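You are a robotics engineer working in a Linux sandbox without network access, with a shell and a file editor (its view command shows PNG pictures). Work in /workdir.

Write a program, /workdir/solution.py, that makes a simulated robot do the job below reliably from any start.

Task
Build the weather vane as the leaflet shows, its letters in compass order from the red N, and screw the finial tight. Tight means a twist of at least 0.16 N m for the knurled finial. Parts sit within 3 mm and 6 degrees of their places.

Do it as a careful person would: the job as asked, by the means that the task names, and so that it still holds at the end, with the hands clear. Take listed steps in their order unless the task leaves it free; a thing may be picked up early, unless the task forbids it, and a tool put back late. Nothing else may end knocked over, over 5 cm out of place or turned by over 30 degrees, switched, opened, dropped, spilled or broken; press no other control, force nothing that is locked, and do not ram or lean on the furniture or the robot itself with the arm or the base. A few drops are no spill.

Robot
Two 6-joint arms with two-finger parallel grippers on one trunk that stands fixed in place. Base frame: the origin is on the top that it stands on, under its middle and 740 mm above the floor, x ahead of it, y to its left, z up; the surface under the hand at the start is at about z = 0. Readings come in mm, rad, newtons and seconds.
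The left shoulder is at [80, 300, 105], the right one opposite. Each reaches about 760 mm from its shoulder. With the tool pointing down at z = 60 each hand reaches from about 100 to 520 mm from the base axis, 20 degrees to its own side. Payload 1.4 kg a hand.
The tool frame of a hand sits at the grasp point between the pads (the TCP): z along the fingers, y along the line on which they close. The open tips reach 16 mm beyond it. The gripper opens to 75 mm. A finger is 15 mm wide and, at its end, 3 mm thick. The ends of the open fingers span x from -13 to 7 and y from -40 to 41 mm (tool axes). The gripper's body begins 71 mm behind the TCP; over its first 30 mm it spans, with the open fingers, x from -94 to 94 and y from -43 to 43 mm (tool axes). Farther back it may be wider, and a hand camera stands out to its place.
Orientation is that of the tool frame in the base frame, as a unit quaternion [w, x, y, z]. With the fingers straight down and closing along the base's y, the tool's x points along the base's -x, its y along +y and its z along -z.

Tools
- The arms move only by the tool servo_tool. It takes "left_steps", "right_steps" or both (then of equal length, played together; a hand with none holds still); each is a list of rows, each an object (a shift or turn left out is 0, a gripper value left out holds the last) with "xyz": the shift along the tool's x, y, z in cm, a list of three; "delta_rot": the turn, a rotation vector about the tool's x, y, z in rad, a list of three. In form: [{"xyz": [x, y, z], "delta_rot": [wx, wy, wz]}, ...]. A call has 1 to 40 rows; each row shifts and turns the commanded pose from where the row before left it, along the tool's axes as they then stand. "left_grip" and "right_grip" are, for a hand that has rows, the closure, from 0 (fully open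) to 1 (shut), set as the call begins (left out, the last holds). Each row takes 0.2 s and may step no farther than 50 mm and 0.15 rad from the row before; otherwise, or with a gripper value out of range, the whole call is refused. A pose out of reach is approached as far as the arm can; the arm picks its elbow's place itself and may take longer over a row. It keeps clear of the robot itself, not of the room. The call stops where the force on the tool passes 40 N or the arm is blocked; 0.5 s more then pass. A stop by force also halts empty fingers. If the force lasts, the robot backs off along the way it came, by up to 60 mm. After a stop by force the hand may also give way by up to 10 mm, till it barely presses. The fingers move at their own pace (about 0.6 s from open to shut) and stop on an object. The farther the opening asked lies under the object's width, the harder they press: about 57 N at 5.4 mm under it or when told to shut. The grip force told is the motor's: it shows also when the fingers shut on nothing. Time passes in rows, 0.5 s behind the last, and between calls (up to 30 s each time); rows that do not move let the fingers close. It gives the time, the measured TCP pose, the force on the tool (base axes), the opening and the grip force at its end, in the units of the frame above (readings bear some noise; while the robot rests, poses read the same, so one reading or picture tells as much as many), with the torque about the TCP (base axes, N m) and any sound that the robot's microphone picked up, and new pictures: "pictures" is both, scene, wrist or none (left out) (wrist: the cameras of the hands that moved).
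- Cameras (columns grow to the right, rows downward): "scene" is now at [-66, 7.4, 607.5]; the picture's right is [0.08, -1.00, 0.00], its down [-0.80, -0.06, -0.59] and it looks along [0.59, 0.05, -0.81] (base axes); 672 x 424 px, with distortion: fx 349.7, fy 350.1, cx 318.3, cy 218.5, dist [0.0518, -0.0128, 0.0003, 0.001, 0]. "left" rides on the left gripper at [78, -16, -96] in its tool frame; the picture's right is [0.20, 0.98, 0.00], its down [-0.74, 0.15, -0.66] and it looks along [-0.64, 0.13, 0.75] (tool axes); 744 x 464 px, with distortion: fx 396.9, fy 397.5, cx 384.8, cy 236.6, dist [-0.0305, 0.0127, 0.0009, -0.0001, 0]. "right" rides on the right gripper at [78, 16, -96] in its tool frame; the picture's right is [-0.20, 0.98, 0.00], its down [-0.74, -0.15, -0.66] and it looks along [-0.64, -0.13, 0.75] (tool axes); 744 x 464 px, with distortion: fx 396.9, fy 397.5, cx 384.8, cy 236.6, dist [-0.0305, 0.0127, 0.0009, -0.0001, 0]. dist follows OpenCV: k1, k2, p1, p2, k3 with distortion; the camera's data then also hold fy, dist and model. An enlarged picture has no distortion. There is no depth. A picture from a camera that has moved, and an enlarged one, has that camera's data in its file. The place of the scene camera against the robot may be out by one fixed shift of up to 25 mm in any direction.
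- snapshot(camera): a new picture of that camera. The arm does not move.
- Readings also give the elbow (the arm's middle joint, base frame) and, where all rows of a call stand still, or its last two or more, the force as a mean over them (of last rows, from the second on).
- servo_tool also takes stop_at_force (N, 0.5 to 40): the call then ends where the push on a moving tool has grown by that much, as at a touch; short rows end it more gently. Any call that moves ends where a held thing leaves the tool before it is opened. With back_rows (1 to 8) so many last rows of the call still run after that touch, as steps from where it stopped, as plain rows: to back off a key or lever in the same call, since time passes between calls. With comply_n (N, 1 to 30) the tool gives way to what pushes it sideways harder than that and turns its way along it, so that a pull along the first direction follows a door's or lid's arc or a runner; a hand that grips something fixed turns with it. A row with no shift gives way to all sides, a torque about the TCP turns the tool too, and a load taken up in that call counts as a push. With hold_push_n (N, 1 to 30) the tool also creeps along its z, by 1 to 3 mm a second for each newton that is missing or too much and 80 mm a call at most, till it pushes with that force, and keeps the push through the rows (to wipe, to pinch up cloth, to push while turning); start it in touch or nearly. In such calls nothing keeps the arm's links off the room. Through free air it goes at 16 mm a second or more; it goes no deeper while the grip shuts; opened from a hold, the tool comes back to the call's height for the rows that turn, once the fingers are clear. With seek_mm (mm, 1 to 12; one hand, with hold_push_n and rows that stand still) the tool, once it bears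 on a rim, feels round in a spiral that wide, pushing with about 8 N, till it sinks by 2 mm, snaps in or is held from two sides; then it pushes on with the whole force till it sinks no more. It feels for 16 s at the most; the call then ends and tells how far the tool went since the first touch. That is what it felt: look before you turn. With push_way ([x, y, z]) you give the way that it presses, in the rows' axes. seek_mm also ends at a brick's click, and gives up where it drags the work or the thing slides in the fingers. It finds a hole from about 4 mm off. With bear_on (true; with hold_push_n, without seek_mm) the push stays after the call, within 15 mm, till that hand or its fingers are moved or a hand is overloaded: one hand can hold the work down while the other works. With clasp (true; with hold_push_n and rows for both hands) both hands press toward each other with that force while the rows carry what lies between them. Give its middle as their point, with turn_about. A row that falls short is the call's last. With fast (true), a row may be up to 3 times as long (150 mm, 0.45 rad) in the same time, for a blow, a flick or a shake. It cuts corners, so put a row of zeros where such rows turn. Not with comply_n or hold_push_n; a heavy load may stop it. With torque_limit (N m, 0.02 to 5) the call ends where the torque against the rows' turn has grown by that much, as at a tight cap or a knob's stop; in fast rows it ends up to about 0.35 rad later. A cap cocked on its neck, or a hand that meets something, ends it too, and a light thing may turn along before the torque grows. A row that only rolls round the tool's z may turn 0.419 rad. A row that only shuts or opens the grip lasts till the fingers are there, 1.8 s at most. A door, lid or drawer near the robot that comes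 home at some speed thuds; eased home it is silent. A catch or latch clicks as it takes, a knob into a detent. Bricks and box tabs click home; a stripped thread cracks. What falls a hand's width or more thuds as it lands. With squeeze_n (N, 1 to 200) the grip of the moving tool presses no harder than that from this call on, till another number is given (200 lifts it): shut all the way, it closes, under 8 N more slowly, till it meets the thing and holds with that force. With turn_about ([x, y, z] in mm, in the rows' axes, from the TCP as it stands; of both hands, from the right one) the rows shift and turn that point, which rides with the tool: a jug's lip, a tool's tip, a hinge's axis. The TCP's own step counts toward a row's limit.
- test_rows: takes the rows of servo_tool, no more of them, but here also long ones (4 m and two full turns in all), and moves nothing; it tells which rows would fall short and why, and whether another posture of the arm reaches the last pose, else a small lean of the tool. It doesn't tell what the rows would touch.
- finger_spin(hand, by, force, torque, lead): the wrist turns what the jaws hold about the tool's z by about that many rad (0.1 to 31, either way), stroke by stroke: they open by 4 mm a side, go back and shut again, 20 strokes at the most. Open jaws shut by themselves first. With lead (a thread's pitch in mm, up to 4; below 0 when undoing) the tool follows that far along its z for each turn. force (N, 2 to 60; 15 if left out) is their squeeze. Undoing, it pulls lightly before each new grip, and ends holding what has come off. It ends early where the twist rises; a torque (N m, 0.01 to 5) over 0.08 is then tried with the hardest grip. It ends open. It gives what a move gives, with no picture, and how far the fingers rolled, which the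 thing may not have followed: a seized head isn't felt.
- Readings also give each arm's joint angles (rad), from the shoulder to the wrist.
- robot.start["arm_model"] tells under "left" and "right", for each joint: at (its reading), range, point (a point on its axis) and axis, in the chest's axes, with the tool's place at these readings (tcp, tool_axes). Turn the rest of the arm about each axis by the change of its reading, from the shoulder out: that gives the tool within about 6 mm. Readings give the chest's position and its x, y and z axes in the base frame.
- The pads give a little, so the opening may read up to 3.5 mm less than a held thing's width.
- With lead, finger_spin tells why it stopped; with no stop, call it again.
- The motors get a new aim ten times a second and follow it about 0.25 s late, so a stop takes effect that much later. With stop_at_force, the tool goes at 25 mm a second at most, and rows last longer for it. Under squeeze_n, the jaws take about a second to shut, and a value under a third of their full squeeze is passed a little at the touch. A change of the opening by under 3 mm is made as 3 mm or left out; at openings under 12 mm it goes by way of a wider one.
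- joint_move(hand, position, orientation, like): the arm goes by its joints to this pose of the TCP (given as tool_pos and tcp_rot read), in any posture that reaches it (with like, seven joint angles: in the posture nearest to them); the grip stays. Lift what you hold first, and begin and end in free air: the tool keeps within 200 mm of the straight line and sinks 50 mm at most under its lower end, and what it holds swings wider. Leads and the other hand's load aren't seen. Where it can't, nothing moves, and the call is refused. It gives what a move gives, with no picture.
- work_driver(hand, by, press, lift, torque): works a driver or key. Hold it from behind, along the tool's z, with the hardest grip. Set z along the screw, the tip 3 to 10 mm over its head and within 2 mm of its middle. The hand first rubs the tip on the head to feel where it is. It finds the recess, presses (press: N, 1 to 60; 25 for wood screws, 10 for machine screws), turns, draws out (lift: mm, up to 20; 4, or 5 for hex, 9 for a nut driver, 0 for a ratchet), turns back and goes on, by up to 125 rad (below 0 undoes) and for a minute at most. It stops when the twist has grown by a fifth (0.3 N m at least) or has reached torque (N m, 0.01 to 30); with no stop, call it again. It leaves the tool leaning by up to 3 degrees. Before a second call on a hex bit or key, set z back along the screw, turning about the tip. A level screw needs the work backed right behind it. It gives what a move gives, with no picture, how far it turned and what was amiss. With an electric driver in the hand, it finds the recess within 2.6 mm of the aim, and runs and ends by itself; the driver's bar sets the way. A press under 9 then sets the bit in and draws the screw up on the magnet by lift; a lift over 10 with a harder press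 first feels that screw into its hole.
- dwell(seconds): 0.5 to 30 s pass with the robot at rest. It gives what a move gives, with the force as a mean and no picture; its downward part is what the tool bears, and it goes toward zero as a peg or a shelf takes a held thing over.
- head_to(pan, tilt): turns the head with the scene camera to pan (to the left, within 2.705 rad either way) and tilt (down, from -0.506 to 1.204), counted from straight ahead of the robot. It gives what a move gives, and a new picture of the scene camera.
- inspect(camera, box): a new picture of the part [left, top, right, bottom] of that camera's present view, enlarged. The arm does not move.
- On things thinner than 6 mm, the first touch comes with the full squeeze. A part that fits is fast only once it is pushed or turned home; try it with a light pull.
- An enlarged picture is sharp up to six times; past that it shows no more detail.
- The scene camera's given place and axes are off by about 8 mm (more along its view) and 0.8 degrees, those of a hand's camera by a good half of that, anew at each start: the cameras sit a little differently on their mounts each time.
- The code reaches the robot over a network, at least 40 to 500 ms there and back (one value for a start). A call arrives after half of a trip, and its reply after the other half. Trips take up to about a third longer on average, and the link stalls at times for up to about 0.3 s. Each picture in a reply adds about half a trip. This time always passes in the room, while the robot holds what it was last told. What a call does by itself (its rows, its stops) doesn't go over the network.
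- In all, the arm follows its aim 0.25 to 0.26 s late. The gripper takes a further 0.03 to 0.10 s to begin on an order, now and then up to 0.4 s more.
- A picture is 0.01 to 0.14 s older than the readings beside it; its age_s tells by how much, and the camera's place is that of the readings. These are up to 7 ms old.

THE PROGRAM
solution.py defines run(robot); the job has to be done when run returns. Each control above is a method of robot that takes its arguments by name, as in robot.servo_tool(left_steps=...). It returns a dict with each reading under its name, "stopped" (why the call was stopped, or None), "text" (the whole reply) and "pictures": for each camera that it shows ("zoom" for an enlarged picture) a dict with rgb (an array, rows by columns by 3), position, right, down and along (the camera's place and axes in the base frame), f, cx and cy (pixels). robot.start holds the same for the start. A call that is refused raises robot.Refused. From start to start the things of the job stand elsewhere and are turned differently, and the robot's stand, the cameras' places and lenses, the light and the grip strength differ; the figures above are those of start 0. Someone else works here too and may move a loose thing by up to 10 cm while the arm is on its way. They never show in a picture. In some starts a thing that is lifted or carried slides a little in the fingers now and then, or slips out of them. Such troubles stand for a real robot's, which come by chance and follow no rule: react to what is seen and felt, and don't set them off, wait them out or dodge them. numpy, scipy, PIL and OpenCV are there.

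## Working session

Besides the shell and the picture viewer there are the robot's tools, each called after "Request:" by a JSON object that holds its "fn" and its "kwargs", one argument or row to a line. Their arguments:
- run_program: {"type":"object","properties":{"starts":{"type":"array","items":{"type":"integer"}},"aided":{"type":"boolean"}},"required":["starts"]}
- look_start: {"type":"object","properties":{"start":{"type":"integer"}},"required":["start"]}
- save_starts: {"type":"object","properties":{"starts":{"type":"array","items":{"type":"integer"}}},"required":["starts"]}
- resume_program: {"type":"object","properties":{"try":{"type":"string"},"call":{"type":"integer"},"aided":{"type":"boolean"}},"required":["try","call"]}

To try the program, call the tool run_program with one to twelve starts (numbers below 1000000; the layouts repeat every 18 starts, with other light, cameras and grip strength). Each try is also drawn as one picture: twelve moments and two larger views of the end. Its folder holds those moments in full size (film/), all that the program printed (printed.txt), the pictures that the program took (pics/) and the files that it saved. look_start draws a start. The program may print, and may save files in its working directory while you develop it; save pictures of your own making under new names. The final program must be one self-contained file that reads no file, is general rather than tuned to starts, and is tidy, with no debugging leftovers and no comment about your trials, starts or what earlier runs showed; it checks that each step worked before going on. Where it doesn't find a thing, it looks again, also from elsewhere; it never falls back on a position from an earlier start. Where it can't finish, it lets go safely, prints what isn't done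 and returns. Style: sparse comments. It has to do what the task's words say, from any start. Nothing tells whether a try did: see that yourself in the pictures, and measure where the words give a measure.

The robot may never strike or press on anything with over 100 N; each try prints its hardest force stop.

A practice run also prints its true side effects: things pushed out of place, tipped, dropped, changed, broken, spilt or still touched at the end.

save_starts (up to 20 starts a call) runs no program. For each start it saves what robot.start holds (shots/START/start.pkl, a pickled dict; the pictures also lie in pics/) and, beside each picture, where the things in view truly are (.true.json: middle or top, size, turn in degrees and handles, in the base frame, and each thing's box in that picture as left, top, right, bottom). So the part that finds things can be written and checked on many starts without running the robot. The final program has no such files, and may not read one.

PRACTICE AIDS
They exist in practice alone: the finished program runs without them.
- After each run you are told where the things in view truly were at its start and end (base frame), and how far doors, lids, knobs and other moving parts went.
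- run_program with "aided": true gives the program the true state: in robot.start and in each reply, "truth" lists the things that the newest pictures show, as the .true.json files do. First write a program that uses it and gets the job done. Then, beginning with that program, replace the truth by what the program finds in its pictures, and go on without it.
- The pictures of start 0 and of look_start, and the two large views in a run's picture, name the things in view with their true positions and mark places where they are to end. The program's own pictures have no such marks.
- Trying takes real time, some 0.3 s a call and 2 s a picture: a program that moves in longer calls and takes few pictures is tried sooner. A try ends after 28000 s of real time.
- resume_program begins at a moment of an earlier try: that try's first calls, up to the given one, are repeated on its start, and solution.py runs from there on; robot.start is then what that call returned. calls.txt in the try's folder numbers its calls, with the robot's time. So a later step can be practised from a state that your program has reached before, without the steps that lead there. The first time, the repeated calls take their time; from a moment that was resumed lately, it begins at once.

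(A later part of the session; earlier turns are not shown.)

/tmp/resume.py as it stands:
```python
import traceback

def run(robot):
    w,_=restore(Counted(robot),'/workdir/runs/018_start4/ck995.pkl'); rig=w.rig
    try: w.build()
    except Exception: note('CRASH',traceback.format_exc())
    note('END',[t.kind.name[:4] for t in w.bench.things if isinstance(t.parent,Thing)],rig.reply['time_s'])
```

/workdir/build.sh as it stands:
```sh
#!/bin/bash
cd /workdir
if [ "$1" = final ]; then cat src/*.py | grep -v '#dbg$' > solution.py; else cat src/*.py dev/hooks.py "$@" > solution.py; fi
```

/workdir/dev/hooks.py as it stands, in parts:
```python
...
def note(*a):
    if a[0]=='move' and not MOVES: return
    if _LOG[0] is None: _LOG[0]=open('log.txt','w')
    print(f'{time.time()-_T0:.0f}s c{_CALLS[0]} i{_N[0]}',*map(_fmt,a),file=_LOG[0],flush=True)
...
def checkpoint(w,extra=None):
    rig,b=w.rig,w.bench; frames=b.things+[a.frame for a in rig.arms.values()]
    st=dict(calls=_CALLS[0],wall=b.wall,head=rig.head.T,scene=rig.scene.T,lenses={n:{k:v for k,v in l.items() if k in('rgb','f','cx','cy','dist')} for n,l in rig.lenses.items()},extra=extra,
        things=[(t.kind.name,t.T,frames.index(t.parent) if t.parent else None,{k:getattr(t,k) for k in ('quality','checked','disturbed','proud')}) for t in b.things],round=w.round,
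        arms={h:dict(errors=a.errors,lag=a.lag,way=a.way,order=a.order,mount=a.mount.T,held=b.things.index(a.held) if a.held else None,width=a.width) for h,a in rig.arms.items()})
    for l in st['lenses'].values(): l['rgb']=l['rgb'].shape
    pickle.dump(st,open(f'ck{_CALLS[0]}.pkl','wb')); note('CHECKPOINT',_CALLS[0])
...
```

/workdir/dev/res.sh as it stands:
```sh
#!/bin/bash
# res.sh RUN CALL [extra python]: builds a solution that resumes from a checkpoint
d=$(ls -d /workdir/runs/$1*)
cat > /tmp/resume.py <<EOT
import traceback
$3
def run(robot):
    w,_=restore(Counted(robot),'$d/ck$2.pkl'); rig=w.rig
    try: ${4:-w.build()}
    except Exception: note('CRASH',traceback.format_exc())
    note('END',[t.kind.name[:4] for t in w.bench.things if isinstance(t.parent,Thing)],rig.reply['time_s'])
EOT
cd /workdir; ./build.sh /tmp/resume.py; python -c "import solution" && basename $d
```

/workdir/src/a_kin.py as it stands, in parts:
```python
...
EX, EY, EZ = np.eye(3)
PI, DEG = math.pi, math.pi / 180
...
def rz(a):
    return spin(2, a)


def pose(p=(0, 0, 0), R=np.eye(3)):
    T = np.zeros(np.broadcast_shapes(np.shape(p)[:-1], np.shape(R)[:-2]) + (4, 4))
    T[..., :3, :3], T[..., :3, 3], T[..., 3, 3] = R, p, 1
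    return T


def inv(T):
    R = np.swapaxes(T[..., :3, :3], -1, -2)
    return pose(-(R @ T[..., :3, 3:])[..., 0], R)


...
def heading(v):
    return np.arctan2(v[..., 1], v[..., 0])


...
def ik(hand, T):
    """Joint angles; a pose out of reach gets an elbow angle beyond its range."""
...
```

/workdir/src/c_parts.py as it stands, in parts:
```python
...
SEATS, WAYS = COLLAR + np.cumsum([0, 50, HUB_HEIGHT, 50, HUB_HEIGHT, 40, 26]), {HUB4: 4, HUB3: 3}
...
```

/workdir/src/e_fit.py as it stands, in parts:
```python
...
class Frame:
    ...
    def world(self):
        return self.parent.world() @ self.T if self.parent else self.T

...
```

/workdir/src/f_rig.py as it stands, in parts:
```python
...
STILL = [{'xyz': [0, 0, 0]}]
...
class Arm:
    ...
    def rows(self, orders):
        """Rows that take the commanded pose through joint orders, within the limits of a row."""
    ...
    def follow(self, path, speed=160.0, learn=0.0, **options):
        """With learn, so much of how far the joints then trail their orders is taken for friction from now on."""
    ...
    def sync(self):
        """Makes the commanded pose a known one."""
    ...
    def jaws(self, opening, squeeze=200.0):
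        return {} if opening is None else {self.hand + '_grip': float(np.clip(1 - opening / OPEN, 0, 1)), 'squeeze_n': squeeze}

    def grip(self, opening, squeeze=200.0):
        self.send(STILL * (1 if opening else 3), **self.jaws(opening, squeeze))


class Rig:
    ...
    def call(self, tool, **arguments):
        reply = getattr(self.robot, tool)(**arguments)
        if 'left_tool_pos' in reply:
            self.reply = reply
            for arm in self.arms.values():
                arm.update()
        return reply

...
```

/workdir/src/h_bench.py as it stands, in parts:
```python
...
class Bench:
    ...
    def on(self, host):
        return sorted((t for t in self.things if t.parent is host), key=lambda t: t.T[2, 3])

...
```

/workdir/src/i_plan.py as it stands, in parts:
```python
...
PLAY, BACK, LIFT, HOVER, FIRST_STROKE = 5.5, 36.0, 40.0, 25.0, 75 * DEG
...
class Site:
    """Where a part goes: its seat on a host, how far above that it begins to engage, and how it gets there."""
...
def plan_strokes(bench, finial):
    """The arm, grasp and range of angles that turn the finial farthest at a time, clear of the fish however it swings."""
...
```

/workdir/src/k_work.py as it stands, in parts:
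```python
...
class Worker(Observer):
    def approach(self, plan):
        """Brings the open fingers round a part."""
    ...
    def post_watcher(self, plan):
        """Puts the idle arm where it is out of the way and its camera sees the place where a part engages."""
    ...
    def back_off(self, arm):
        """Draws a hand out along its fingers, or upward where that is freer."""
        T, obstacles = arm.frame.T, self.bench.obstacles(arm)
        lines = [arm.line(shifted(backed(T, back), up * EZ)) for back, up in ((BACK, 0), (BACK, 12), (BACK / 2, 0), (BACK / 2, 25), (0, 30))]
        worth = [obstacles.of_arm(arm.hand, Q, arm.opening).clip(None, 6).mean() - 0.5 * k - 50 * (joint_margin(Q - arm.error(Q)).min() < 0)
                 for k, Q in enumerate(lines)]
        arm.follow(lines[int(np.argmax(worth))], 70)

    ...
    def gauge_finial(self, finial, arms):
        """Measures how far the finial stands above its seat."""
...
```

```bash
cd /workdir; cat src/i_plan.py; dev/res.sh 020 1141 "STROKES=22"
```

```text
# ---------------------------------------------------------------- choosing grasps

PLAY, BACK, LIFT, HOVER, FIRST_STROKE = 5.5, 36.0, 40.0, 25.0, 75 * DEG
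TABLE = Frame(pose())


class Grasps:
    """Tool poses on a part, from families (pinched point, closing axes, width, depth in the fingers, step, cost)."""

    def __init__(self, kind, families, symmetries=(np.eye(4),)):
        poses, widths, costs = [], [], []
        P = kind.solid.P[::len(kind.solid.P) // 350 + 1]
        for point, axes, width, depth, step, cost in families:
            frames = np.array([np.c_[np.cross(y, z), y, z] for y in axes for z in [unit(np.cross(y, EX + 1e-6 * EZ))]])
            R = (frames[:, None, None] @ ry(np.arange(0, 360, step) * DEG)[:, None] @ rz(vec(0, PI))).reshape(-1, 3, 3)
            T = pose(point - R @ vec(-2, 0, depth), R)
            local = apply(inv(T), P)
            gaps = [hand_gaps(local, width + 2.4)[0] + 2] + [g for back in (0, 12, 25) for g in hand_gaps(local + (0, 0, back), width + 2 * PLAY)]
            T = T[np.min(gaps, (0, 2)) > 2]
            poses.append(T)
            widths += [width] * len(T)
            costs += [cost] * len(T)
        self.T, self.width, self.cost, self.symmetries = np.concatenate(poses), np.array(widths), np.array(costs), np.array(symmetries)


def turns(n):
    return pose(R=rz(np.arange(n) * 2 * PI / n))


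GRASPS = {}


def grasps_of(kind):
    if kind not in GRASPS:
        round_rod = [rx(a) @ EY for a in np.arange(0, 180, 10) * DEG]
        if kind in (LONG_SLEEVE, BRASS_SLEEVE):
            h = kind.solid.points[:, 2].max()
            grasps = Grasps(kind, [((0, 0, h - 6), [EY], 18, 9, 3, 0), ((0, 0, h - 16), [EY], 18, 9, 6, 1)],
                            [*turns(24), *(turns(24) @ pose((0, 0, h), rx(PI)))])
        elif kind in (HUB3, HUB4):
            families = [((23, 0, 14), [EY], 14.6, 10, 3, 0)] + [((0, 0, 14), [EY], 57.2, 10, 5, 1)] * (kind is HUB4)
            grasps = Grasps(kind, families, turns(round(2 * PI / kind.period)))
        elif kind is FINIAL:
            grasps = Grasps(kind, [((0, 0, 11.5), [EY], 28, 9, 5, 0)], turns(24))
        elif kind is FISH:
            grasps = Grasps(kind, [((0, 0, 15), [EY], 20, 9, 5, 0)] + [((x, 0, 13), round_rod, 6, 10, 15, x / 10) for x in (26, 45)])
        else:
            places = (16, 21.5, 27) if kind is CUP else (20, 30, 39)
            grasps = Grasps(kind, [((x, 0, 7), round_rod, 6, depth, 15, cost) for x in places for depth, cost in ((10.5, 0), (12.8, 1.5))] + [((0, 0, 9), [EY], 12.5, 11, 10, 0)])
            grasps.cost = grasps.cost + 3 * abs(grasps.T[:, 2, 1]) * (kind is not CUP)
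        GRASPS[kind] = grasps
    return GRASPS[kind]


def backed(T, distance):
    return T @ pose((0, 0, -distance))


def reach_cost(arm, poses, least=0.09):
    """For each candidate (last axis of a stack of poses), what it costs to come near the joints' limits."""
    Q = ik(arm.hand, np.asarray(poses))
    margin = joint_margin(Q - arm.error(Q)).min(0)
    return np.where(margin > least, 60 * np.maximum(0, 0.35 - margin) ** 2, np.inf)


def room_cost(arm, poses, opening, obstacles):
    """For each candidate, what it costs to come near other things."""
    gap = np.full(len(opening), FAR)
    for T in poses:
        live = gap > 0.5
        gap[live] = np.minimum(gap[live], obstacles.of_arm(arm.hand, ik(arm.hand, T[live]), opening[live]))
    return np.where(gap > 0.5, 12 * np.exp(-gap / 3.5) + 2 * np.exp(-gap / 15), np.inf)


def cheapest(bound, rest):
    """Index and cost of the best candidate, given a cheap share of the cost and a function for the rest."""
    order, best = np.argsort(bound, axis=None), (None, np.inf)
    for k in range(0, np.isfinite(bound).sum(), 60):
        chunk = order[k:k + 60]
        if bound.flat[chunk[0]] + 0.2 + k / 250 >= best[1]:
            break
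        cost = bound.flat[chunk] + rest(*np.unravel_index(chunk, bound.shape))
        if cost.min() < best[1]:
            best = np.unravel_index(chunk[cost.argmin()], bound.shape), cost.min()
    return best


class Site:
    """Where a part goes: its seat on a host, how far above that it begins to engage, and how it gets there."""

    def __init__(self, host, seat, entry, way):
        self.host, self.seat, self.entry, self.way = host, seat, entry, way

    def goal(self, height=0.0):
        return self.host.world() @ shifted(self.seat, height * EZ)


class Plan:
    def __init__(self, cost=np.inf, **details):
        self.cost, self.turn = cost, 0.0
        self.__dict__.update(details)


def cheaper(plans):
    return min(plans, key=lambda plan: plan.cost, default=Plan())


def pick_options(bench, part, without=()):
    """For each arm, the grasps that can take a part from where it is, with their costs and best symmetries."""
    grasps, options = grasps_of(part.kind), []
    tool = (part.world() @ grasps.symmetries)[:, None] @ grasps.T
    for arm in bench.rig.arms.values():
        cost = np.where(tool[..., 2, 2] < 0.2, grasps.cost, np.inf)
        live = np.isfinite(cost)
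        cost[live] += reach_cost(arm, [tool[live], backed(tool[live], BACK), shifted(tool[live], LIFT * EZ)])
        live = np.isfinite(cost)
        poses = [tool[live], backed(tool[live], BACK / 2), backed(tool[live], BACK), shifted(tool[live], LIFT * EZ)]
        opening = np.broadcast_to(grasps.width, cost.shape)[live] + 2 * PLAY
        cost[live] += room_cost(arm, poses, opening, bench.obstacles(arm, [part, *without], alone=True))
        live = np.isfinite(cost.min(0))
        if live.any():
            options.append((arm, grasps.T[live], grasps.width[live], cost.min(0)[live], grasps.symmetries[cost.argmin(0)[live]]))
    return options


def release_heights(arm, tool, opening, site, obstacles):
    """How far above its seat each grasp has to let go of a part that slides down the mast, and what the way costs."""
    heights, costs = np.full(len(tool), np.inf), np.full(len(tool), np.inf)
    live = np.ones(len(tool), bool)
    worst = np.zeros(len(tool))
    for height in [site.entry + HOVER, *np.linspace(site.entry - 12, 0, int(site.entry / 14) + 1)]:
        T = shifted(tool[live], height * EZ)
        poses = [T, backed(T, BACK)] if height < site.entry else [T]
        worst[live] = np.maximum(worst[live], room_cost(arm, poses, opening[live], obstacles) + reach_cost(arm, poses))
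        cost = worst + 0.04 * height + 0.0008 * height ** 2 + (np.inf if height > site.entry else 0)
        heights, costs = np.where(cost < costs, height, heights), np.minimum(cost, costs)
        live &= np.isfinite(worst)
    return heights, costs


def plan_transfer(bench, part, options, sites, without=()):
    """The best of some ways to hold a part, at the best of some sites."""
    site, goals, plans = sites[0], np.array([s.goal() for s in sites]), []
    for arm, grasps, widths, costs, symmetries in options:
        obstacles = bench.obstacles(arm, [part, *without], alone=True)
        tool = goals[:, None] @ grasps
        poses = [shifted(tool, (site.entry + HOVER) * EZ)]
        if site.way == 'screw':
            poses += [(goals @ pose(site.entry * EZ, rz(-a)))[:, None] @ grasps for a in np.linspace(0, FIRST_STROKE, 4)]
        elif site.way != 'slide':
            poses += [tool, backed(tool, BACK / 2), backed(tool, BACK)]
        bound = costs + reach_cost(arm, poses)
        heights = np.zeros(bound.shape)

        def rest(s, g):
            if site.way != 'slide':
                return room_cost(arm, [T[s, g] for T in poses], widths[g] + 2 * PLAY, obstacles)
            heights[s, g], cost = release_heights(arm, tool[s, g], widths[g] + 2 * PLAY, site, obstacles)
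            return cost

        best, cost = cheapest(bound, rest)
        if best:
            s, g = best
            plans.append(Plan(cost, arm=arm, part=part, symmetry=symmetries[g], grasp=grasps[g], width=widths[g], site=sites[s], height=heights[s, g]))
    return cheaper(plans)


def plan_with_turn(bench, part, options, sites):
    """The best transfer into a socket if its hub is first turned."""
    hub, turns_tried = sites[0].host, np.arange(-12, 12) * PI / 12
    start, plans = hub.T, []
    for turn in turns_tried:
        hub.T = start @ pose(R=rz(turn))
        plans.append(plan_transfer(bench, part, options, sites))
    hub.T = start
    costs = np.array([plan.cost for plan in plans])
    for plan, turn, *near in zip(plans, turns_tried, np.roll(costs, 1), np.roll(costs, -1)):
        plan.cost, plan.turn = np.mean(np.minimum(near + [plan.cost], plan.cost + 12)) + 2 + 1.2 * abs(turn), turn
    return cheaper(plans)


def plan_sweep(bench, hub, turn):
    """A loose hold on something that stands out from a hub, with which a hand can lead it round by turn."""
    riders, plans = bench.on(hub), []
    swings = hub.world() @ pose(R=rz(np.linspace(0, turn, int(abs(turn) / 0.3) + 2))) @ inv(hub.world())
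    for arm in bench.rig.arms.values():
        fixed = bench.obstacles(arm, riders + [hub], alone=True)
        for part in riders + [hub]:
            grasps, moving = grasps_of(part.kind), bench.obstacles(arm, [part], alone=True)
            G = (grasps.symmetries[:, None] @ grasps.T).reshape(-1, 4, 4)
            widths = np.tile(grasps.width, len(grasps.symmetries))
            tool = part.world() @ G
            lever = np.linalg.norm((tool[:, :3, 3] - hub.world()[:3, 3])[:, :2], axis=1)
            first = [tool, backed(tool, BACK / 2), backed(tool, BACK)]
            later = [S @ tool for S in swings[1:]] + [swings[-1] @ first[-1]]
            bound = np.where((abs(tool[:, 2, 1]) < 0.5) & (tool[:, 2, 2] < 0) & (widths < 15), 120 / (lever + 1) + 4 * abs(tool[:, 2, 1]), np.inf)
            live = np.isfinite(bound)
            bound[live] += reach_cost(arm, [T[live] for T in first + later])
            best, cost = cheapest(bound, lambda g: room_cost(arm, [T[g] for T in first], widths[g] + 2 * PLAY, moving)
                                  + room_cost(arm, [T[g] for T in later], widths[g] + 2 * PLAY, fixed))
            if best:
                plans.append(Plan(cost, arm=arm, part=part, symmetry=np.eye(4), grasp=G[best], width=widths[best], turn=turn))
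    return cheaper(plans)


def plan_put_down(bench, part, options, onward, seed):
    """The best way to lay a part on a free spot of the table, counting what the function onward says the next step costs."""
    rng, kind, plans = np.random.default_rng(seed), part.kind, []
    spots = rng.uniform((170, -380, 0), (480, 380, 0), (400, 3))
    poses = np.array([resting(kind, rz(rng.uniform(0, 2 * PI)) @ kind.rests[rng.integers(len(kind.rests))], spot) for spot in spots])
    room = bench.obstacles(bench.rig.arms['left'], [part]).of_load(kind.balls, poses)
    poses = poses[(room > 28) & (np.linalg.norm(spots - bench.foot.T[:3, 3], axis=1) > 120 + kind.solid.radius / 2)]
    state = part.T, part.parent
    for T in poses[:90] if options else []:
        plan = plan_transfer(bench, part, options, [Site(TABLE, T, 10.0, 'lay')])
        if plan.cost < cheaper(plans).cost:
            part.T, part.parent = T, None
            plan.cost += onward()
            part.T, part.parent = state
            plans += [plan] * int(np.isfinite(plan.cost))
        if len(plans) > 7:
            break
    return cheaper(plans)


def plan_strokes(bench, finial):
    """The arm, grasp and range of angles that turn the finial farthest at a time, clear of the fish however it swings."""
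    grasps, step, plans = grasps_of(FINIAL), 6 * DEG, []
    tool = (bench.foot.world() @ pose((0, 0, SEATS[-1] + 2)) @ turns(60))[:, None] @ grasps.T
    for arm in bench.rig.arms.values():
        obstacles = bench.obstacles(arm, [finial], alone=True, extra=bench.swept([FISH, CUP]))
        cost = np.where(tool[..., 2, 2] < 0, reach_cost(arm, [tool, shifted(tool, 10 * EZ)]), np.inf)
        live = cost < 2.5
        cost[live] += room_cost(arm, [tool[live]], np.full(live.sum(), 28 + 2 * PLAY), obstacles) / 2
        cost[~live] = np.inf
        for count in range(6, 31):
            worst = np.max([np.roll(cost, -k, 0) for k in range(count + 1)], 0)
            k, g = np.unravel_index(worst.argmin(), worst.shape)
            plans.append(Plan(worst[k, g] + 12 / (count * step), arm=arm, part=finial, symmetry=np.eye(4), grasp=grasps.T[g],
                              width=grasps.width[g], height=0.0, start=(k + count) * step, turn=count * step))
    return cheaper(plans)
020_start4
```

Request:
{"fn": "resume_program", "kwargs": {
  "try": "020_start4",
  "call": 1141
}}

```text
start 4: the program ran to its end; ended at 2099 s after 157 calls; force stops 0; side effects: none; picture: runs/021_start4/film.png
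truly, at the start (base frame, mm): weather vane foot middle [516.0, -132.0, 126.0], turned 170.0 degrees; long sleeve middle [315.0, -174.0, 25.0], turned -97.0 degrees; four-way hub middle [379.0, -200.0, 11.0], turned 179.0 degrees; north letter middle [358.0, 162.0, 44.0], turned 109.0 degrees; east letter middle [237.0, 120.0, 44.0], turned 109.0 degrees; south letter middle [418.0, 183.0, 44.0], turned 109.0 degrees; west letter middle [297.0, 141.0, 44.0], turned 109.0 degrees; long sleeve middle [415.0, -17.0, 25.0], turned 124.0 degrees; three-way hub middle [327.0, -46.0, 11.0], turned 56.0 degrees; wind cup middle [263.0, -431.0, 9.0], turned 73.0 degrees; wind cup middle [207.0, -56.0, 9.0], turned -157.0 degrees; wind cup middle [572.0, -320.0, 9.0], turned -119.0 degrees; brass sleeve middle [253.0, -213.0, 20.0], turned 79.0 degrees; copper fish pointer middle [453.0, -452.0, 16.0], turned 0.0 degrees; knurled finial middle [172.0, -302.0, 14.0], turned 7.0 degrees; wind cup rack middle [413.0, -373.0, 22.0], turned -89.0 degrees
truly, at the end (base frame, mm): weather vane foot middle [516.0, -132.0, 126.0], turned 170.0 degrees; long sleeve middle [516.0, -133.0, 127.0], turned -16.0 degrees; four-way hub middle [516.0, -132.0, 91.0], turned -39.0 degrees; north letter middle [563.0, -171.0, 114.0], turned -39.0 degrees; east letter middle [477.0, -179.0, 114.0], turned -129.0 degrees; south letter middle [469.0, -94.0, 114.0], turned 141.0 degrees; west letter middle [554.0, -85.0, 114.0], turned 51.0 degrees; long sleeve middle [516.0, -133.0, 55.0], turned 120.0 degrees; three-way hub middle [516.0, -136.0, 163.0], turned -88.0 degrees; wind cup middle [469.0, -100.0, 178.0], turned 152.0 degrees; wind cup middle [512.0, -189.0, 178.0], turned -88.0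 degrees; wind cup middle [567.0, -107.0, 178.0], turned 32.0 degrees; brass sleeve middle [516.0, -132.0, 194.0], turned 30.0 degrees; copper fish pointer middle [509.0, -133.0, 227.0], turned 4.0 degrees; knurled finial middle [516.0, -132.0, 263.0], turned -109.0 degrees; letter rack middle [334.0, 133.0, 16.0], turned 109.0 degrees
```

```bash
cd /workdir; cat runs/021_start4/log.txt | cut -c1-220; cat runs/021_start4/printed.txt | tail -20; ls runs/021_start4
```

```text
0s c1141 i0 CHECKPOINT 1141
0s c1141 i0 STROKES right 11.2 78 234
0s c1141 i0 post left 0 5.05 150.6
3s c1143 i0 locate right 0.77 4 4 [0.98 1.78]
4s c1145 i1 measure ((finial (0.85/175 0.76/171)) (foot (0.01/4 0.49/8))) ([1.38 0.24 0.71 1.41] [-0.02 0.03 0.3 1.66] [0.97 -0.31 0 0])
6s c1148 i2 measure ((finial (0.87/76 0.83/169)) (foot (0.48/2 0.92/6))) ([0.61 -3.16 0.22 0.47] [-0.05 0.04 0.08 2.11] [-0.03 0.33 0 0])
8s c1151 i3 measure ((finial (0.87/52 0.87/174)) (foot (0.68/2 0.26/8))) ([-0.59 0.27 -0.76 0.33] [-0.06 0.04 -0.03 2.19] [0.07 -0.04 -0 0])
9s c1154 i4 measure ((finial (0.86/37 0.88/179)) (foot (0.00/0 0.47/6))) ([-0.08 -0.35 0.4 0.15] [-0.01 0.01 -0.05 0.43] [-0.04 0 -0 0])
9s c1154 i5 pick miss [-1.69 0.35 -0.07]
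13s c1159 i5 measure ((finial (0.00/0 0.80/188 0.96/12)) (boss (0.00/0 0.00/0 0.00/0)) (brass  (1.00/41 0.96/65 0.99/67)) (foot (0.00/0 0.53/8 0.00/0))) ([-0.35 -0.35 -0.24 0.52] [-0.12 -0.05 0.63 0.26] [-0.23 -0.11 -0 0
13s c1159 i6 finial 4.66 [519.5 -133.2 0] [0.18 0.12 0.28]
16s c1163 i6 measure ((finial (0.93/73 0.79/179 0.77/85)) (boss (0.00/0 0.00/0 0.00/0)) (brass  (1.00/27 0.96/27 1.00/67)) (foot (0.06/4 0.56/8 0.79/8))) ([-0.15 0.5 -0.55 0.51] [-0.23 0.48 -0.1 0.44] [0.31 -0.07 -0 0] [
16s c1163 i7 finial 4.68 [519.8 -133.3 0] [0.17 0.13 0.62]
19s c1167 i7 measure ((finial (0.87/118 0.81/176 0.79/161)) (boss (0.00/0 0.00/0 0.00/0)) (brass  (1.00/41 1.00/39 1.00/67)) (foot (0.47/4 0.58/8 0.81/8))) ([0.71 0.09 0.63 0.31] [0.22 -0.09 0.18 0.06] [-0.26 0.05 0 0] [
19s c1167 i8 finial 4.82 [519.6 -133.3 0] [0.17 0.12 0.56]
23s c1171 i8 measure ((finial (0.92/51 0.78/179 0.82/97)) (boss (0.00/0 0.00/0 0.00/0)) (brass  (0.97/41 0.91/40 1.00/67)) (foot (0.00/4 0.57/8 0.35/8))) ([-1.2 2.56 -0.95 0.65] [0.13 0.38 0.08 0.12] [0.48 -0.12 -0 0] [-
23s c1171 i9 finial 4.66 [520 -133.4 0] [0.15 0.12 0.29]
24s c1172 i9 gripped 27.3 (-0.04 -0.09 -0.08) (-5.4 0.2 0.6)
30s c1173 i9 stroke 0 (-0.12 0.04 0.11) (-4.9 -5.1 1.3) [-2.33 -16.6 47.9 -8.96 13 12.5] None False
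33s c1176 i9 gripped 26.7 (-0.02 -0.09 -0.11) (-8.4 0.1 0)
39s c1177 i9 stroke 1 (-0.06 0.03 0.09) (-4.7 -5.3 0) [-5.29 -32.2 81.2 -37.3 10.4 2.49] None False
43s c1180 i9 gripped 27.3 (0 -0.07 0) (-4.6 -0.1 -0.6)
49s c1181 i9 stroke 2 (-0.01 0.06 0.14) (-6.5 -5.9 -1.3) [-4.29 -24.9 68.1 -28.8 14.9 10.6] None False
52s c1184 i9 gripped 27 (-0.05 -0.03 -0.06) (-5.2 0.4 -0.4)
59s c1185 i9 stroke 3 (-0.02 -0.04 0.08) (-5.9 -5.6 0.4) [-3.38 -22.1 61 -18.2 10.1 11.4] None False
63s c1190 i9 measure ((finial (0.87/52 0.77/181 0.82/115)) (boss (0.00/0 0.00/0 0.00/0)) (brass  (0.97/41 0.97/42 1.00/67)) (foot (0.00/0 0.29/8 0.55/8))) ([-0.17 0.01 -0.2 0.21] [0.25 0.15 0.17 0.09] [-0.09 0.01 0 0] [-
63s c1190 i10 finial 3.62 [519.9 -133.4 0] [0.15 0.13 0.28]
65s c1191 i10 gripped 27.3 (-0.01 -0.1 -0.05) (-5.6 0.7 0.3)
72s c1192 i10 stroke 4 (0.02 0.04 0.1) (-4.4 -4.3 -0.5) [-4.07 -20.1 59.4 -20.8 12.8 7.82] None False
76s c1195 i10 gripped 27.1 (-0.02 -0.14 -0.06) (-5.3 0.2 -0.5)
82s c1196 i10 stroke 5 (-0.04 0.03 0.12) (-6 -5.5 0.3) [-4.7 -11.6 44.5 -10.8 14.4 10.1] None False
87s c1199 i10 gripped 26.8 (-0.02 -0.08 -0.03) (-6.4 -0.1 -0.3)
93s c1200 i10 stroke 6 (-0.11 0.1 0.07) (-3.5 -4.8 0.5) [-3.64 -3.28 23.7 2.44 16.9 13.3] None False
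97s c1203 i10 gripped 27.4 (0 -0.04 -0.07) (-6.6 0.1 0.6)
103s c1204 i10 stroke 7 (-0.01 0.06 0.09) (-5.6 -5.3 -0.1) [-3.12 -17 51.6 -16.7 18.9 13.7] None False
108s c1209 i10 measure ((finial (0.87/44 0.75/181 0.79/108)) (boss (0.00/0 0.00/0 0.00/0)) (brass  (0.97/41 1.00/47 1.00/67)) (foot (0.00/0 0.50/4 0.48/4))) ([-0.19 -0.08 0.18 0.14] [0.15 0.16 0.13 0.07] [-0.11 0.01 -0 0
108s c1209 i11 finial 2.6 [519.8 -133.3 0] [0.15 0.13 0.26]
110s c1210 i11 gripped 26.8 (0.02 -0.08 -0.05) (-7.8 -0.4 0.3)
116s c1211 i11 stroke 8 (-0.1 0.04 0.06) (-4.1 -3.4 -0.6) [-3.56 -15.5 45.6 -15.2 14.7 4.36] None False
121s c1214 i11 gripped 27.3 (0.02 -0.07 -0.08) (-7.4 0.5 -1.1)
127s c1215 i11 stroke 9 (0 0.05 0.1) (-5.5 -5.4 0.4) [-3.68 -8.99 31.1 -2.67 15.3 13.1] None False
131s c1218 i11 gripped 27.1 (-0.01 -0.03 -0.13) (-7.7 -0.1 -0.1)
138s c1219 i11 stroke 10 (-0.04 0.04 0.13) (-6.2 -4.6 0.5) [-4.13 -8.69 32.2 -5.08 14.1 7.73] None False
143s c1224 i11 measure ((finial (0.89/49 0.76/180 0.82/110)) (boss (0.00/0 0.00/0 0.00/0)) (brass  (1.00/41 0.97/47 1.00/67)) (foot (0.00/0 0.50/4 0.00/4))) ([-0.02 0.26 0.11 0.17] [0.32 0.17 0.11 0.11] [-0.06 0.01 0 0] 
143s c1224 i12 finial 1.8 [519.8 -133.3 0] [0.15 0.12 0.25]
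144s c1225 i12 gripped 27 (-0.05 -0.04 -0.03) (-3.1 1 -0.7)
152s c1226 i12 stroke 11 (-0.03 0.06 0.1) (-5.6 -5.7 0.2) [-4.97 -3.02 19 7.27 7.59 4.98] None False
157s c1231 i12 measure ((finial (0.83/35 0.75/182 0.76/101)) (boss (0.00/0 0.00/0 0.00/0)) (brass  (1.00/41 0.98/53 1.00/67)) (foot (0.00/0 0.50/4 0.84/2))) ([-0.19 -0.18 -0.18 0.14] [0.13 0.16 0.2 0.07] [-0.04 0.01 -0 0
157s c1231 i13 finial 1.49 [519.7 -133.3 0] [0.15 0.13 0.26]
159s c1232 i13 gripped 27.4 (-0.03 -0.06 -0.07) (-4.8 1 0.7)
166s c1233 i13 stroke 12 (-0.09 0.01 0.14) (-5.5 -4.9 0.8) [-1.65 -13.3 33.1 -1.02 12 8.25] None False
171s c1238 i13 measure ((finial (0.81/25 0.78/179 0.73/101)) (boss (0.00/0 0.00/0 0.00/0)) (brass  (0.97/41 0.95/55 1.00/67)) (foot (0.00/0 0.38/4 0.00/0))) ([-0.38 0.19 -0.16 0.16] [0.13 0.19 0.21 0.11] [-0.05 0.01 -0 0
171s c1238 i14 finial 1.31 [519.7 -133.3 0] [0.16 0.13 0.26]
172s c1239 i14 gripped 27.1 (-0.01 -0.07 -0.05) (-7.3 0.6 0.6)
179s c1240 i14 stroke 13 (0.06 -0.04 0.14) (-5.7 -6 -0.2) [-1.48 -18 43.3 -9.38 14 8.45] None False
184s c1245 i14 measure ((finial (0.89/30 0.81/181 0.77/98)) (boss (0.00/0 0.00/0 0.00/0)) (brass  (1.00/41 0.96/54 1.00/67)) (foot (0.00/0 0.86/4 0.00/0))) ([0 -0.05 0.03 0.1] [0.27 0.15 0.44 0.07] [0.1 -0.02 -0 0] [0.01
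184s c1245 i15 finial 1.31 [519.8 -133.3 0] [0.15 0.13 0.24]
185s c1246 i15 gripped 27.1 (-0.04 -0.09 -0.05) (-7.8 0.2 -1.3)
193s c1247 i15 stroke 14 (0.02 0.01 0.14) (-4.9 -6.9 0.5) [0.58 -13.6 30.7 1.81 14.1 6.52] None False
199s c1252 i15 measure ((finial (0.90/34 0.75/180 0.80/107)) (boss (0.00/0 0.00/0 0.00/0)) (brass  (0.97/41 0.98/53 1.00/67)) (foot (0.00/0 0.26/4 0.00/0))) ([1.06 -0.27 0.4 0.2] [0.08 0.1 0.21 0.08] [-0.19 0.05 0 0] [-0
199s c1252 i16 finial 1.31 [519.6 -133.3 0] [0.15 0.13 0.24]
201s c1253 i16 gripped 27.1 (-0.07 0.05 -0.05) (-1.7 1.3 -0.4)
207s c1254 i16 stroke 15 (0 0.05 0.14) (-5.5 -5.9 -0.5) [0 -18.9 42.5 -7.03 13.7 5.91] None False
212s c1259 i16 measure ((finial (0.77/25 0.78/182 0.77/108)) (boss (0.00/0 0.00/0 0.00/0)) (brass  (0.97/41 0.96/56 0.99/66)) (foot (0.00/0 0.25/4 0.00/0))) ([-1.11 0.18 0.23 0.2] [-0.09 0.06 0.17 0.06] [-0.3 0.06 -0 0] 
212s c1259 i17 finial 1.27 [519.3 -133.2 0] [0.16 0.13 0.27]
214s c1260 i17 gripped 27 (-0.02 -0.12 -0.07) (-8.2 -0.4 0.6)
220s c1261 i17 stroke 16 (-0.06 0.04 0.14) (-3.8 -5.3 -0.3) [-0.86 -19 42.3 -7.3 11.1 6.98] None False
225s c1266 i17 measure ((finial (0.88/27 0.78/181 0.77/107)) (boss (0.00/0 0.00/0 0.00/0)) (brass  (0.99/41 0.96/56 1.00/66)) (foot (0.00/0 0.94/4 0.00/0))) ([0.37 -0.01 -0.48 0.11] [0.14 0.08 0.27 0.03] [0.3 -0.07 0 0] 
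225s c1266 i18 finial 1.31 [519.6 -133.3 0] [0.15 0.13 0.26]
227s c1267 i18 gripped 27 (0.01 -0.04 -0.07) (-7.7 0.3 0.6)
233s c1268 i18 stroke 17 (0.04 -0.04 0.2) (-7.1 -6.7 0) [0.85 -10.8 26.8 4.42 18.7 9.76] None False
238s c1273 i18 measure ((finial (0.83/25 0.79/181 0.77/106)) (boss (0.00/0 0.00/0 0.00/0)) (brass  (0.97/41 0.96/55 0.99/66)) (foot (0.00/0 0.16/4 0.00/0))) ([0.49 -0.29 0.04 0.22] [0.26 0.19 0.19 0.17] [-0.07 0.05 0 0] 
238s c1273 i19 finial 1.3 [519.5 -133.2 0] [0.15 0.13 0.25]
240s c1274 i19 gripped 27 (-0.03 -0.11 -0.11) (-7.3 0.1 -0.9)
246s c1275 i19 stroke 18 (0.04 -0.02 0.17) (-5.8 -7 0) [1.08 -14.3 33.5 -0.86 16.4 9.09] None False
251s c1280 i19 measure ((finial (0.89/15 0.78/179 0.79/109)) (boss (0.00/0 0.00/0 0.00/0)) (brass  (1.00/41 0.94/57 1.00/66)) (foot (0.00/0 0.44/4 0.00/0))) ([-0.37 0.18 0.37 0.19] [0.09 0.08 0.19 0.07] [0.07 -0.05 -0 0]
251s c1280 i20 finial 1.33 [519.6 -133.3 0] [0.15 0.13 0.24]
253s c1281 i20 gripped 26.8 (-0.03 -0.07 -0.14) (-7.9 -0.6 0.1)
260s c1282 i20 stroke 19 (0.02 0.03 0.18) (-5.3 -4.8 0.2) [-0.19 -11.7 29.9 0.19 16.7 12.7] None False
265s c1287 i20 measure ((finial (0.87/22 0.76/181 0.79/106)) (boss (0.00/0 0.00/0 0.00/0)) (brass  (1.00/41 0.96/56 0.99/66)) (foot (0.00/0 0.43/4 0.00/0))) ([-0.55 0.22 -0.8 0.2] [0.14 0.07 0.22 0.05] [0.05 -0.01 -0 0] 
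265s c1287 i21 finial 1.29 [519.6 -133.3 0] [0.16 0.13 0.24]
267s c1288 i21 gripped 26.8 (0.01 -0.07 -0.04) (-7.8 0.3 -0.2)
273s c1289 i21 stroke 20 (-0.03 0 0.16) (-4.8 -6.4 -0.7) [-1.4 -6.44 16 10.5 12.1 10.6] None False
278s c1294 i21 measure ((finial (0.94/37 0.74/180 0.80/110)) (boss (0.00/0 0.00/0 0.00/0)) (brass  (0.97/41 0.98/53 1.00/66)) (foot (0.00/0 0.50/4 0.00/0))) ([0.45 -0.07 0.47 0.23] [0.04 0.02 0.11 0.05] [-0.04 0.01 -0 0]
278s c1294 i22 finial 1.32 [519.6 -133.3 0] [0.15 0.13 0.25]
280s c1295 i22 gripped 26.8 (-0.1 0 -0.03) (-2.3 0.8 -0.1)
287s c1296 i22 stroke 21 (0 0.01 0.16) (-5.9 -5.1 -0.2) [-1.03 -2.04 10.2 15.1 16.4 18] None False
289s c1298 i22 CHECKPOINT 1298
289s c1298 i22 END (nort west east sout long long four fish bras fini wind thre wind wind) 2099.1
calls.txt
ck1141.pkl
ck1298.pkl
film
film.png
i000_locate.jpg
i001_measure.jpg
i002_measure.jpg
i003_measure.jpg
i004_measure.jpg
i005_measure.jpg
i006_measure.jpg
i007_measure.jpg
i008_measure.jpg
i009_measure.jpg
i010_measure.jpg
i011_measure.jpg
i012_measure.jpg
i013_measure.jpg
i014_measure.jpg
i015_measure.jpg
i016_measure.jpg
i017_measure.jpg
i018_measure.jpg
i019_measure.jpg
i020_measure.jpg
i021_measure.jpg
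log.txt
m
pics
printed.txt
solution.py
survey.pkl
```

View /workdir/runs/021_start4/film.png

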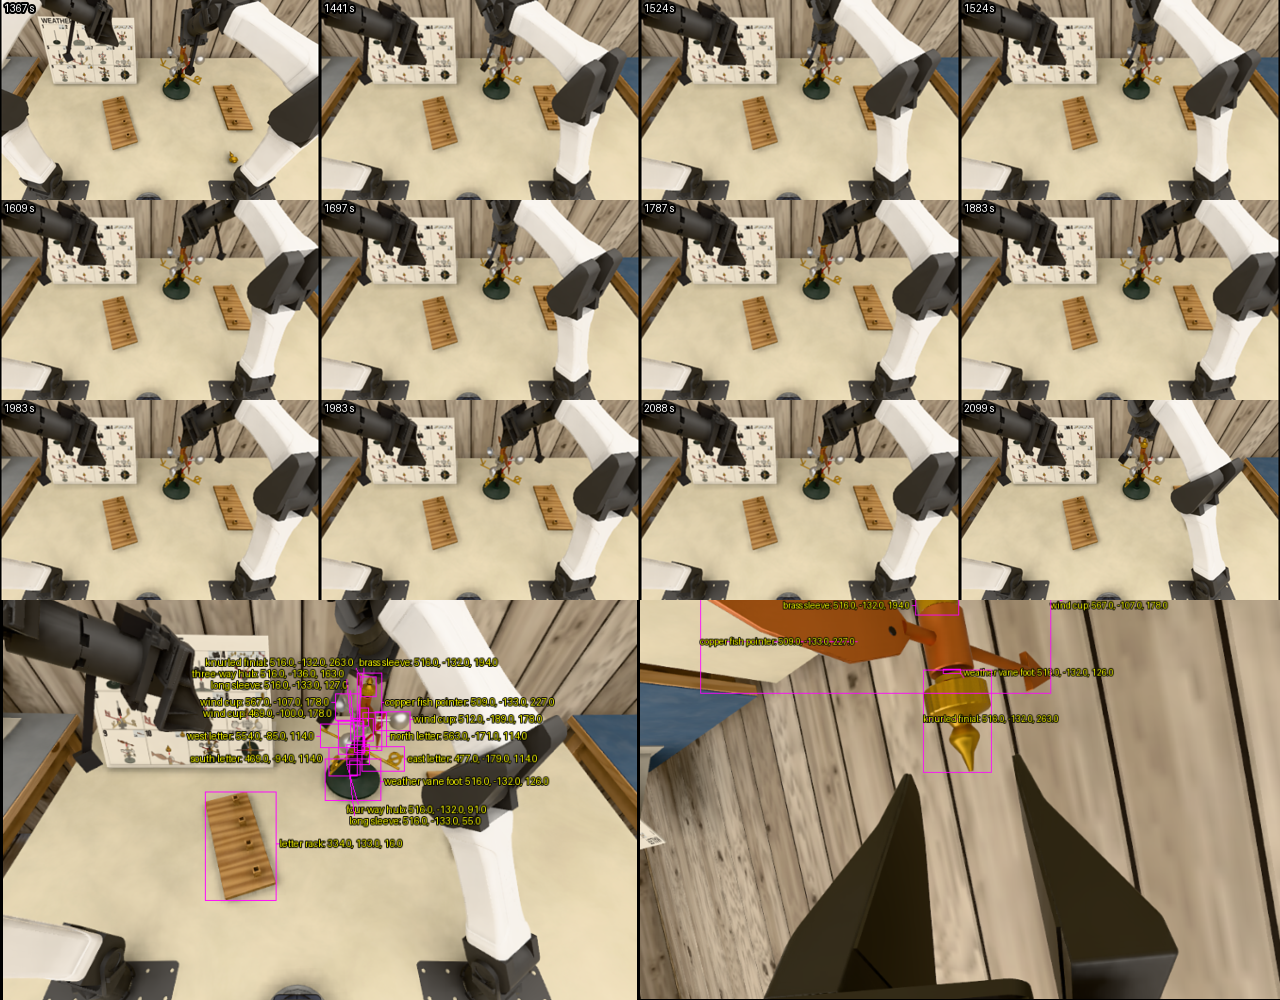

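```bash
cd /workdir; sed -n 1,162p src/c_parts.py | grep -n -i -E "finial|SEATS|MAST_TOP|FOOT|BOSS" | cut -c1-260; cat > /tmp/e.py <<'EOF'
def tr(w):
    r=w.rig.robot.inspect(camera='left',box=[0,0,744,464])
    r=w.rig.robot.snapshot(camera='scene')
    out=[]
    for t in r.get('truth',[]):
        if 'finial' in t['name'] or 'foot' in t['name']: out.append({k:v for k,v in t.items() if k not in('box','size','name')})
    return out
def exp(self):
    finial=self.bench.on(self.bench.foot)[-1]; foot=self.bench.foot
    plan = plan_strokes(self.bench, finial)
    arm, turn = plan.arm, plan.turn
    finial.T = pose(finial.T[2, 3] * EZ, rz(plan.start))
    plan.site, arm.width = Site(foot, pose(SEATS[-1] * EZ, rz(plan.start)), 6.0, 'screw'), plan.width
    def arc(a, b, sink=0.0):
        t = np.linspace(0, 1, int(abs(b - a) / 0.05) + 2)
        return ik(arm.hand, finial.world() @ pose(-sink * t[:, None] * EZ, rz(-a - (b - a) * t)) @ plan.grasp)
    arms = [arm] + self.post_watcher(plan)
    self.approach(plan)
    for k in range(3):
        arm.follow(arc(turn * k / 3, turn * (k + 1) / 3), 90, learn=0.5)
        self.gauge_finial(finial, arms)
    note('T',tr(self))
    R=lambda:(self.rig.reply[arm.hand + '_wrist_torque'], self.rig.reply[arm.hand + '_ft_force'])
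    def ang(): return heading((inv(finial.world())@arm.frame.T@inv(plan.grasp))[:3,0])/DEG
    for sq,lim in EXPS:
        arm.follow(arc(turn, 0), 150)
        if sq: arm.grip(0, sq)
        note('gripped',sq,lim,arm.opening,self.rig.reply[arm.hand+'_grip_force'],R(),ang())
        orders,Q=arm.orders(arc(0, turn),60)
        r=self.rig.call('servo_tool',**{arm.hand+'_steps':arm.rows(orders)},torque_limit=lim)
        note('  stroke',r['stopped'],R(),ang(),r.get('sound'))
        if sq==EXPS[-1][0] and lim==EXPS[-1][1] or r['stopped'] and not hasattr(self,'_p'): self._p=1; note(r['text'])
        self.rig.call('servo_tool', **{arm.hand + '_steps': STILL}, **arm.jaws(plan.width + 2 * PLAY))
        if r['stopped']:
            arm.order, arm.way = arm.read.copy(), np.zeros(6); arm.sync()
            arm.follow(arc(-ang()*DEG,turn),100)
        note('  T',tr(self))
    self.back_off(arm)
    checkpoint(self)
EOF
dev/res.sh 021 1298 "$(cat /tmp/e.py)
EXPS=[(0,0.03),(0,0.08),(15,0.05),(15,0.1),(15,0.16),(15,0.22),(15,0.3)]" "exp(w)"; cp /tmp/e.py dev/t_screw.py
```

```text
5:MAST_TOP, COLLAR, BORE = 252.0, 30.0, 4.4
7:RACK_SEATS = [vec(-20, y, 32) for y in (-96, -32, 32, 96)]
86:def make_finial():
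91:    return Kind('finial', 'brass', pieces, balls, [(ring(4.3, 0, 24), -EZ)], 1.0)
94:def make_foot():
96:              lathe([(4, COLLAR), (4, 241), (3.8, 241.5), (3.8, 250.8), (2.9, MAST_TOP)], 24)]
98:    return Kind('foot', 'green', pieces, balls + [beads((0, 0, COLLAR), (0, 0, MAST_TOP - 3), 4.2)], step=2.0)
102:    pieces = [box((0, 0, 6), vec(100, 250, 12))] + [box((x, y, 22), vec(14.6, 14.6, 20)) for x, y, _ in RACK_SEATS[:sockets]]
104:    balls += [beads((x, y, 17), (x, y, 25), 8.3) for x, y, _ in RACK_SEATS[:sockets]]
126:CUP, FISH, FINIAL, FOOT = make_cup(), make_fish(), make_finial(), make_foot()
127:BOSS = Kind('boss', 'copper', [drum(10, 0, 26)], [beads((0, 0, 8), (0, 0, 18), 10.5)])
129:STACK = LONG_SLEEVE, HUB4, LONG_SLEEVE, HUB3, BRASS_SLEEVE, FISH, FINIAL
130:SEATS, WAYS = COLLAR + np.cumsum([0, 50, HUB_HEIGHT, 50, HUB_HEIGHT, 40, 26]), {HUB4: 4, HUB3: 3}
131:ROUND = LONG_SLEEVE, BRASS_SLEEVE, FINIAL
158:        ([FINIAL], tipped(EX, EZ), tipped((1, 0, -0.5), (1, 0, 0.5), (1, 0, 1)), 2 * PI),
160:        ([LETTER_RACK, CUP_RACK, FOOT, LEAFLET], tipped(EZ), [], 2 * PI)):
021_start4
```

Request:
{"fn": "resume_program", "kwargs": {
  "try": "021_start4",
  "call": 1298,
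  "aided": true
}}

```text
start 4: the program ran to its end; ended at 2134 s after 27 calls; force stops 0; side effects: none; picture: runs/022_start4/film.png
truly, at the start (base frame, mm): weather vane foot middle [516.0, -132.0, 126.0], turned 170.0 degrees; long sleeve middle [315.0, -174.0, 25.0], turned -97.0 degrees; four-way hub middle [379.0, -200.0, 11.0], turned 179.0 degrees; north letter middle [358.0, 162.0, 44.0], turned 109.0 degrees; east letter middle [237.0, 120.0, 44.0], turned 109.0 degrees; south letter middle [418.0, 183.0, 44.0], turned 109.0 degrees; west letter middle [297.0, 141.0, 44.0], turned 109.0 degrees; long sleeve middle [415.0, -17.0, 25.0], turned 124.0 degrees; three-way hub middle [327.0, -46.0, 11.0], turned 56.0 degrees; wind cup middle [263.0, -431.0, 9.0], turned 73.0 degrees; wind cup middle [207.0, -56.0, 9.0], turned -157.0 degrees; wind cup middle [572.0, -320.0, 9.0], turned -119.0 degrees; brass sleeve middle [253.0, -213.0, 20.0], turned 79.0 degrees; copper fish pointer middle [453.0, -452.0, 16.0], turned 0.0 degrees; knurled finial middle [172.0, -302.0, 14.0], turned 7.0 degrees; wind cup rack middle [413.0, -373.0, 22.0], turned -89.0 degrees
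truly, at the end (base frame, mm): weather vane foot middle [516.0, -132.0, 126.0], turned 170.0 degrees; long sleeve middle [516.0, -133.0, 127.0], turned -16.0 degrees; four-way hub middle [516.0, -132.0, 91.0], turned -39.0 degrees; north letter middle [563.0, -171.0, 114.0], turned -39.0 degrees; east letter middle [477.0, -179.0, 114.0], turned -129.0 degrees; south letter middle [469.0, -94.0, 114.0], turned 141.0 degrees; west letter middle [554.0, -85.0, 114.0], turned 51.0 degrees; long sleeve middle [516.0, -133.0, 55.0], turned 120.0 degrees; three-way hub middle [516.0, -136.0, 163.0], turned -88.0 degrees; wind cup middle [469.0, -100.0, 178.0], turned 152.0 degrees; wind cup middle [512.0, -189.0, 178.0], turned -88.0 degrees; wind cup middle [567.0, -107.0, 178.0], turned 32.0 degrees; brass sleeve middle [516.0, -132.0, 194.0], turned 30.0 degrees; copper fish pointer middle [509.0, -133.0, 227.0], turned 4.0 degrees; knurled finial middle [516.0, -132.0, 263.0], turned -109.0 degrees; letter rack middle [334.0, 133.0, 16.0], turned 109.0 degrees
```

```bash
cd /workdir; grep -v measure runs/022_start4/log.txt | cut -c1-420; sed -n 80,100p src/c_parts.py; cat shots/4/pics/*scene.true.json 2>/dev/null| head -c 900; ls shots/4
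```

```text
0s c1298 i0 post left 0 5.07 151.8
3s c1300 i0 locate right 0.73 6 4 [1.38 1.22]
8s c1308 i4 pick miss [1.19 -0.23 1.07]
12s c1313 i5 finial 1.3 [519.8 -133.3 0] [0.17 0.11 0.27]
15s c1317 i6 finial 1.3 [519.7 -133.3 0] [0.17 0.14 0.63]
18s c1321 i7 finial 1.39 [519.5 -133.2 0] [0.17 0.13 0.59]
19s c1323 i7 T ({'centre': [516.0, -132.0, 126.0], 'yaw': 170.0, 'tilt': 0, 'foot_top_z': [0.0, 252.0]} {'centre': [516.0, -132.0, 263.0], 'yaw': -109.0, 'tilt': 0, 'foot_top_z': [242.0, 284.0]})
21s c1324 i7 gripped 0 0.03 39.1 0.1 ((0 -0.07 -0.1) (-7.9 -0.4 -6.1)) -0.12
21s c1325 i7 CRASH Traceback (most recent call last):
  File "solution.py", line 2604, in run
    try: exp(w)
         ~~~^^^
  File "solution.py", line 2591, in exp
    r=self.rig.call('servo_tool',**{arm.hand+'_steps':arm.rows(orders)},torque_limit=lim)
  File "solution.py", line 1054, in call
    reply = getattr(self.robot, tool)(**arguments)
  File "solution.py", line 2504, in f
    return getattr(s.r,n)(**k)
           ~~~~~~~~~~~~~~^^^^^
           ~~~~~~~~~~~~^^
Refused: the rows must be a list of 1 to 40 entries

21s c1325 i7 END (nort west east sout long long four fish bras fini wind thre wind wind) 2133.2
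    for s in (1, -1):
        for line in ([(-32, 8), (-53, 15), (-79, 11), (-97, 3)], [(-111, 4), (-122, 14)], [(79, 9), (95, 2)]):
            balls += [beads((a[0], 0, 13 + s * a[1]), (b[0], 0, 13 + s * b[1]), 3) for a, b in zip(line, line[1:])]
    return Kind('fish pointer', 'copper', pieces, balls, bore_marks(26), 1.6)


def make_finial():
    pieces = [drum(8, 0, 5, 0.5, 32), lathe([(13.4, 5.4), (14, 6), (14, 15.8), (13.4, 16.4), (5, 19)], 40),
              lathe([(5, 19), (3.2, 22.3)], 20), lathe([(3.2, 22.3), (6.1, 25), (6.7, 27), (6, 29), (2.8, 34.2)], 20),
              lathe([(2.8, 34.2), (0.9, 42)], 12)]
    balls = [np.c_[ring(8.5, 11, 10), np.full(10, 6)], [(0, 0, 7, 8), (0, 0, 27, 7), (0, 0, 34, 3), (0, 0, 39, 3)]]
    return Kind('finial', 'brass', pieces, balls, [(ring(4.3, 0, 24), -EZ)], 1.0)


def make_foot():
    pieces = [lathe([(68, 3), (68, 10.8), (66.8, 12), (17, 21.6)], 96), lathe([(17, 21.6), (17, COLLAR)], 40),
              lathe([(4, COLLAR), (4, 241), (3.8, 241.5), (3.8, 250.8), (2.9, MAST_TOP)], 24)]
    balls = [np.c_[ring(r, z, n), np.full(n, 9)] for r, z, n in ((61, 6, 36), (45, 8, 24), (30, 11, 16), (10, 22, 6))]
    return Kind('foot', 'green', pieces, balls + [beads((0, 0, COLLAR), (0, 0, MAST_TOP - 3), 4.2)], step=2.0)


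{"time_s": 0.0, "things": [{"name": "weather vane foot", "centre": [516.0, -132.0, 126.0], "size": [136.0, 136.0, 252.0], "yaw": 170.0, "tilt": 0, "foot_top_z": [0.0, 252.0], "box": [308, 121, 364, 234]}, {"name": "long sleeve", "centre": [315.0, -174.0, 25.0], "size": [18.0, 18.0, 50.0], "yaw": -97.0, "tilt": 0, "foot_top_z": [0.0, 50.0], "box": [367, 266, 379, 288]}, {"name": "four-way hub", "centre": [379.0, -200.0, 11.0], "size": [57.0, 57.0, 22.0], "yaw": 179.0, "tilt": 0, "foot_top_z": [0.0, 22.0], "box": [362, 240, 391, 268]}, {"name": "north letter", "centre": [358.0, 162.0, 44.0], "size": [91.0, 13.0, 63.0], "yaw": 109.0, "tilt": 2, "foot_top_z": [11.0, 77.0], "box": [171, 259, 224, 283]}, {"name": "east letter", "centre": [237.0, 120.0, 44.0], "size": [91.0, 13.0, 63.0], "yaw": 109.0, "tilt": 2, "foot_top_z": [11.0, 78.0], "box": [184, 312, 244, 342]}, {"name": "south letter", pics
start.pkl
```

```bash
cd /workdir; sed -i 's/arm.orders(arc(0, turn),60)/arm.orders(arc(0, turn),100)/' dev/t_screw.py; sed -i "s/out.append({k:v for k,v in t.items() if k not in('box','size','name')})/out.append((t['yaw'],t['foot_top_z'][0]))/" dev/t_screw.py
dev/res.sh 021 1298 "$(cat dev/t_screw.py)
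EXPS=[(0,0.03),(0,0.08),(15,0.05),(15,0.1),(15,0.16),(15,0.22),(15,0.3)]" "exp(w)"
```

```text
021_start4
```

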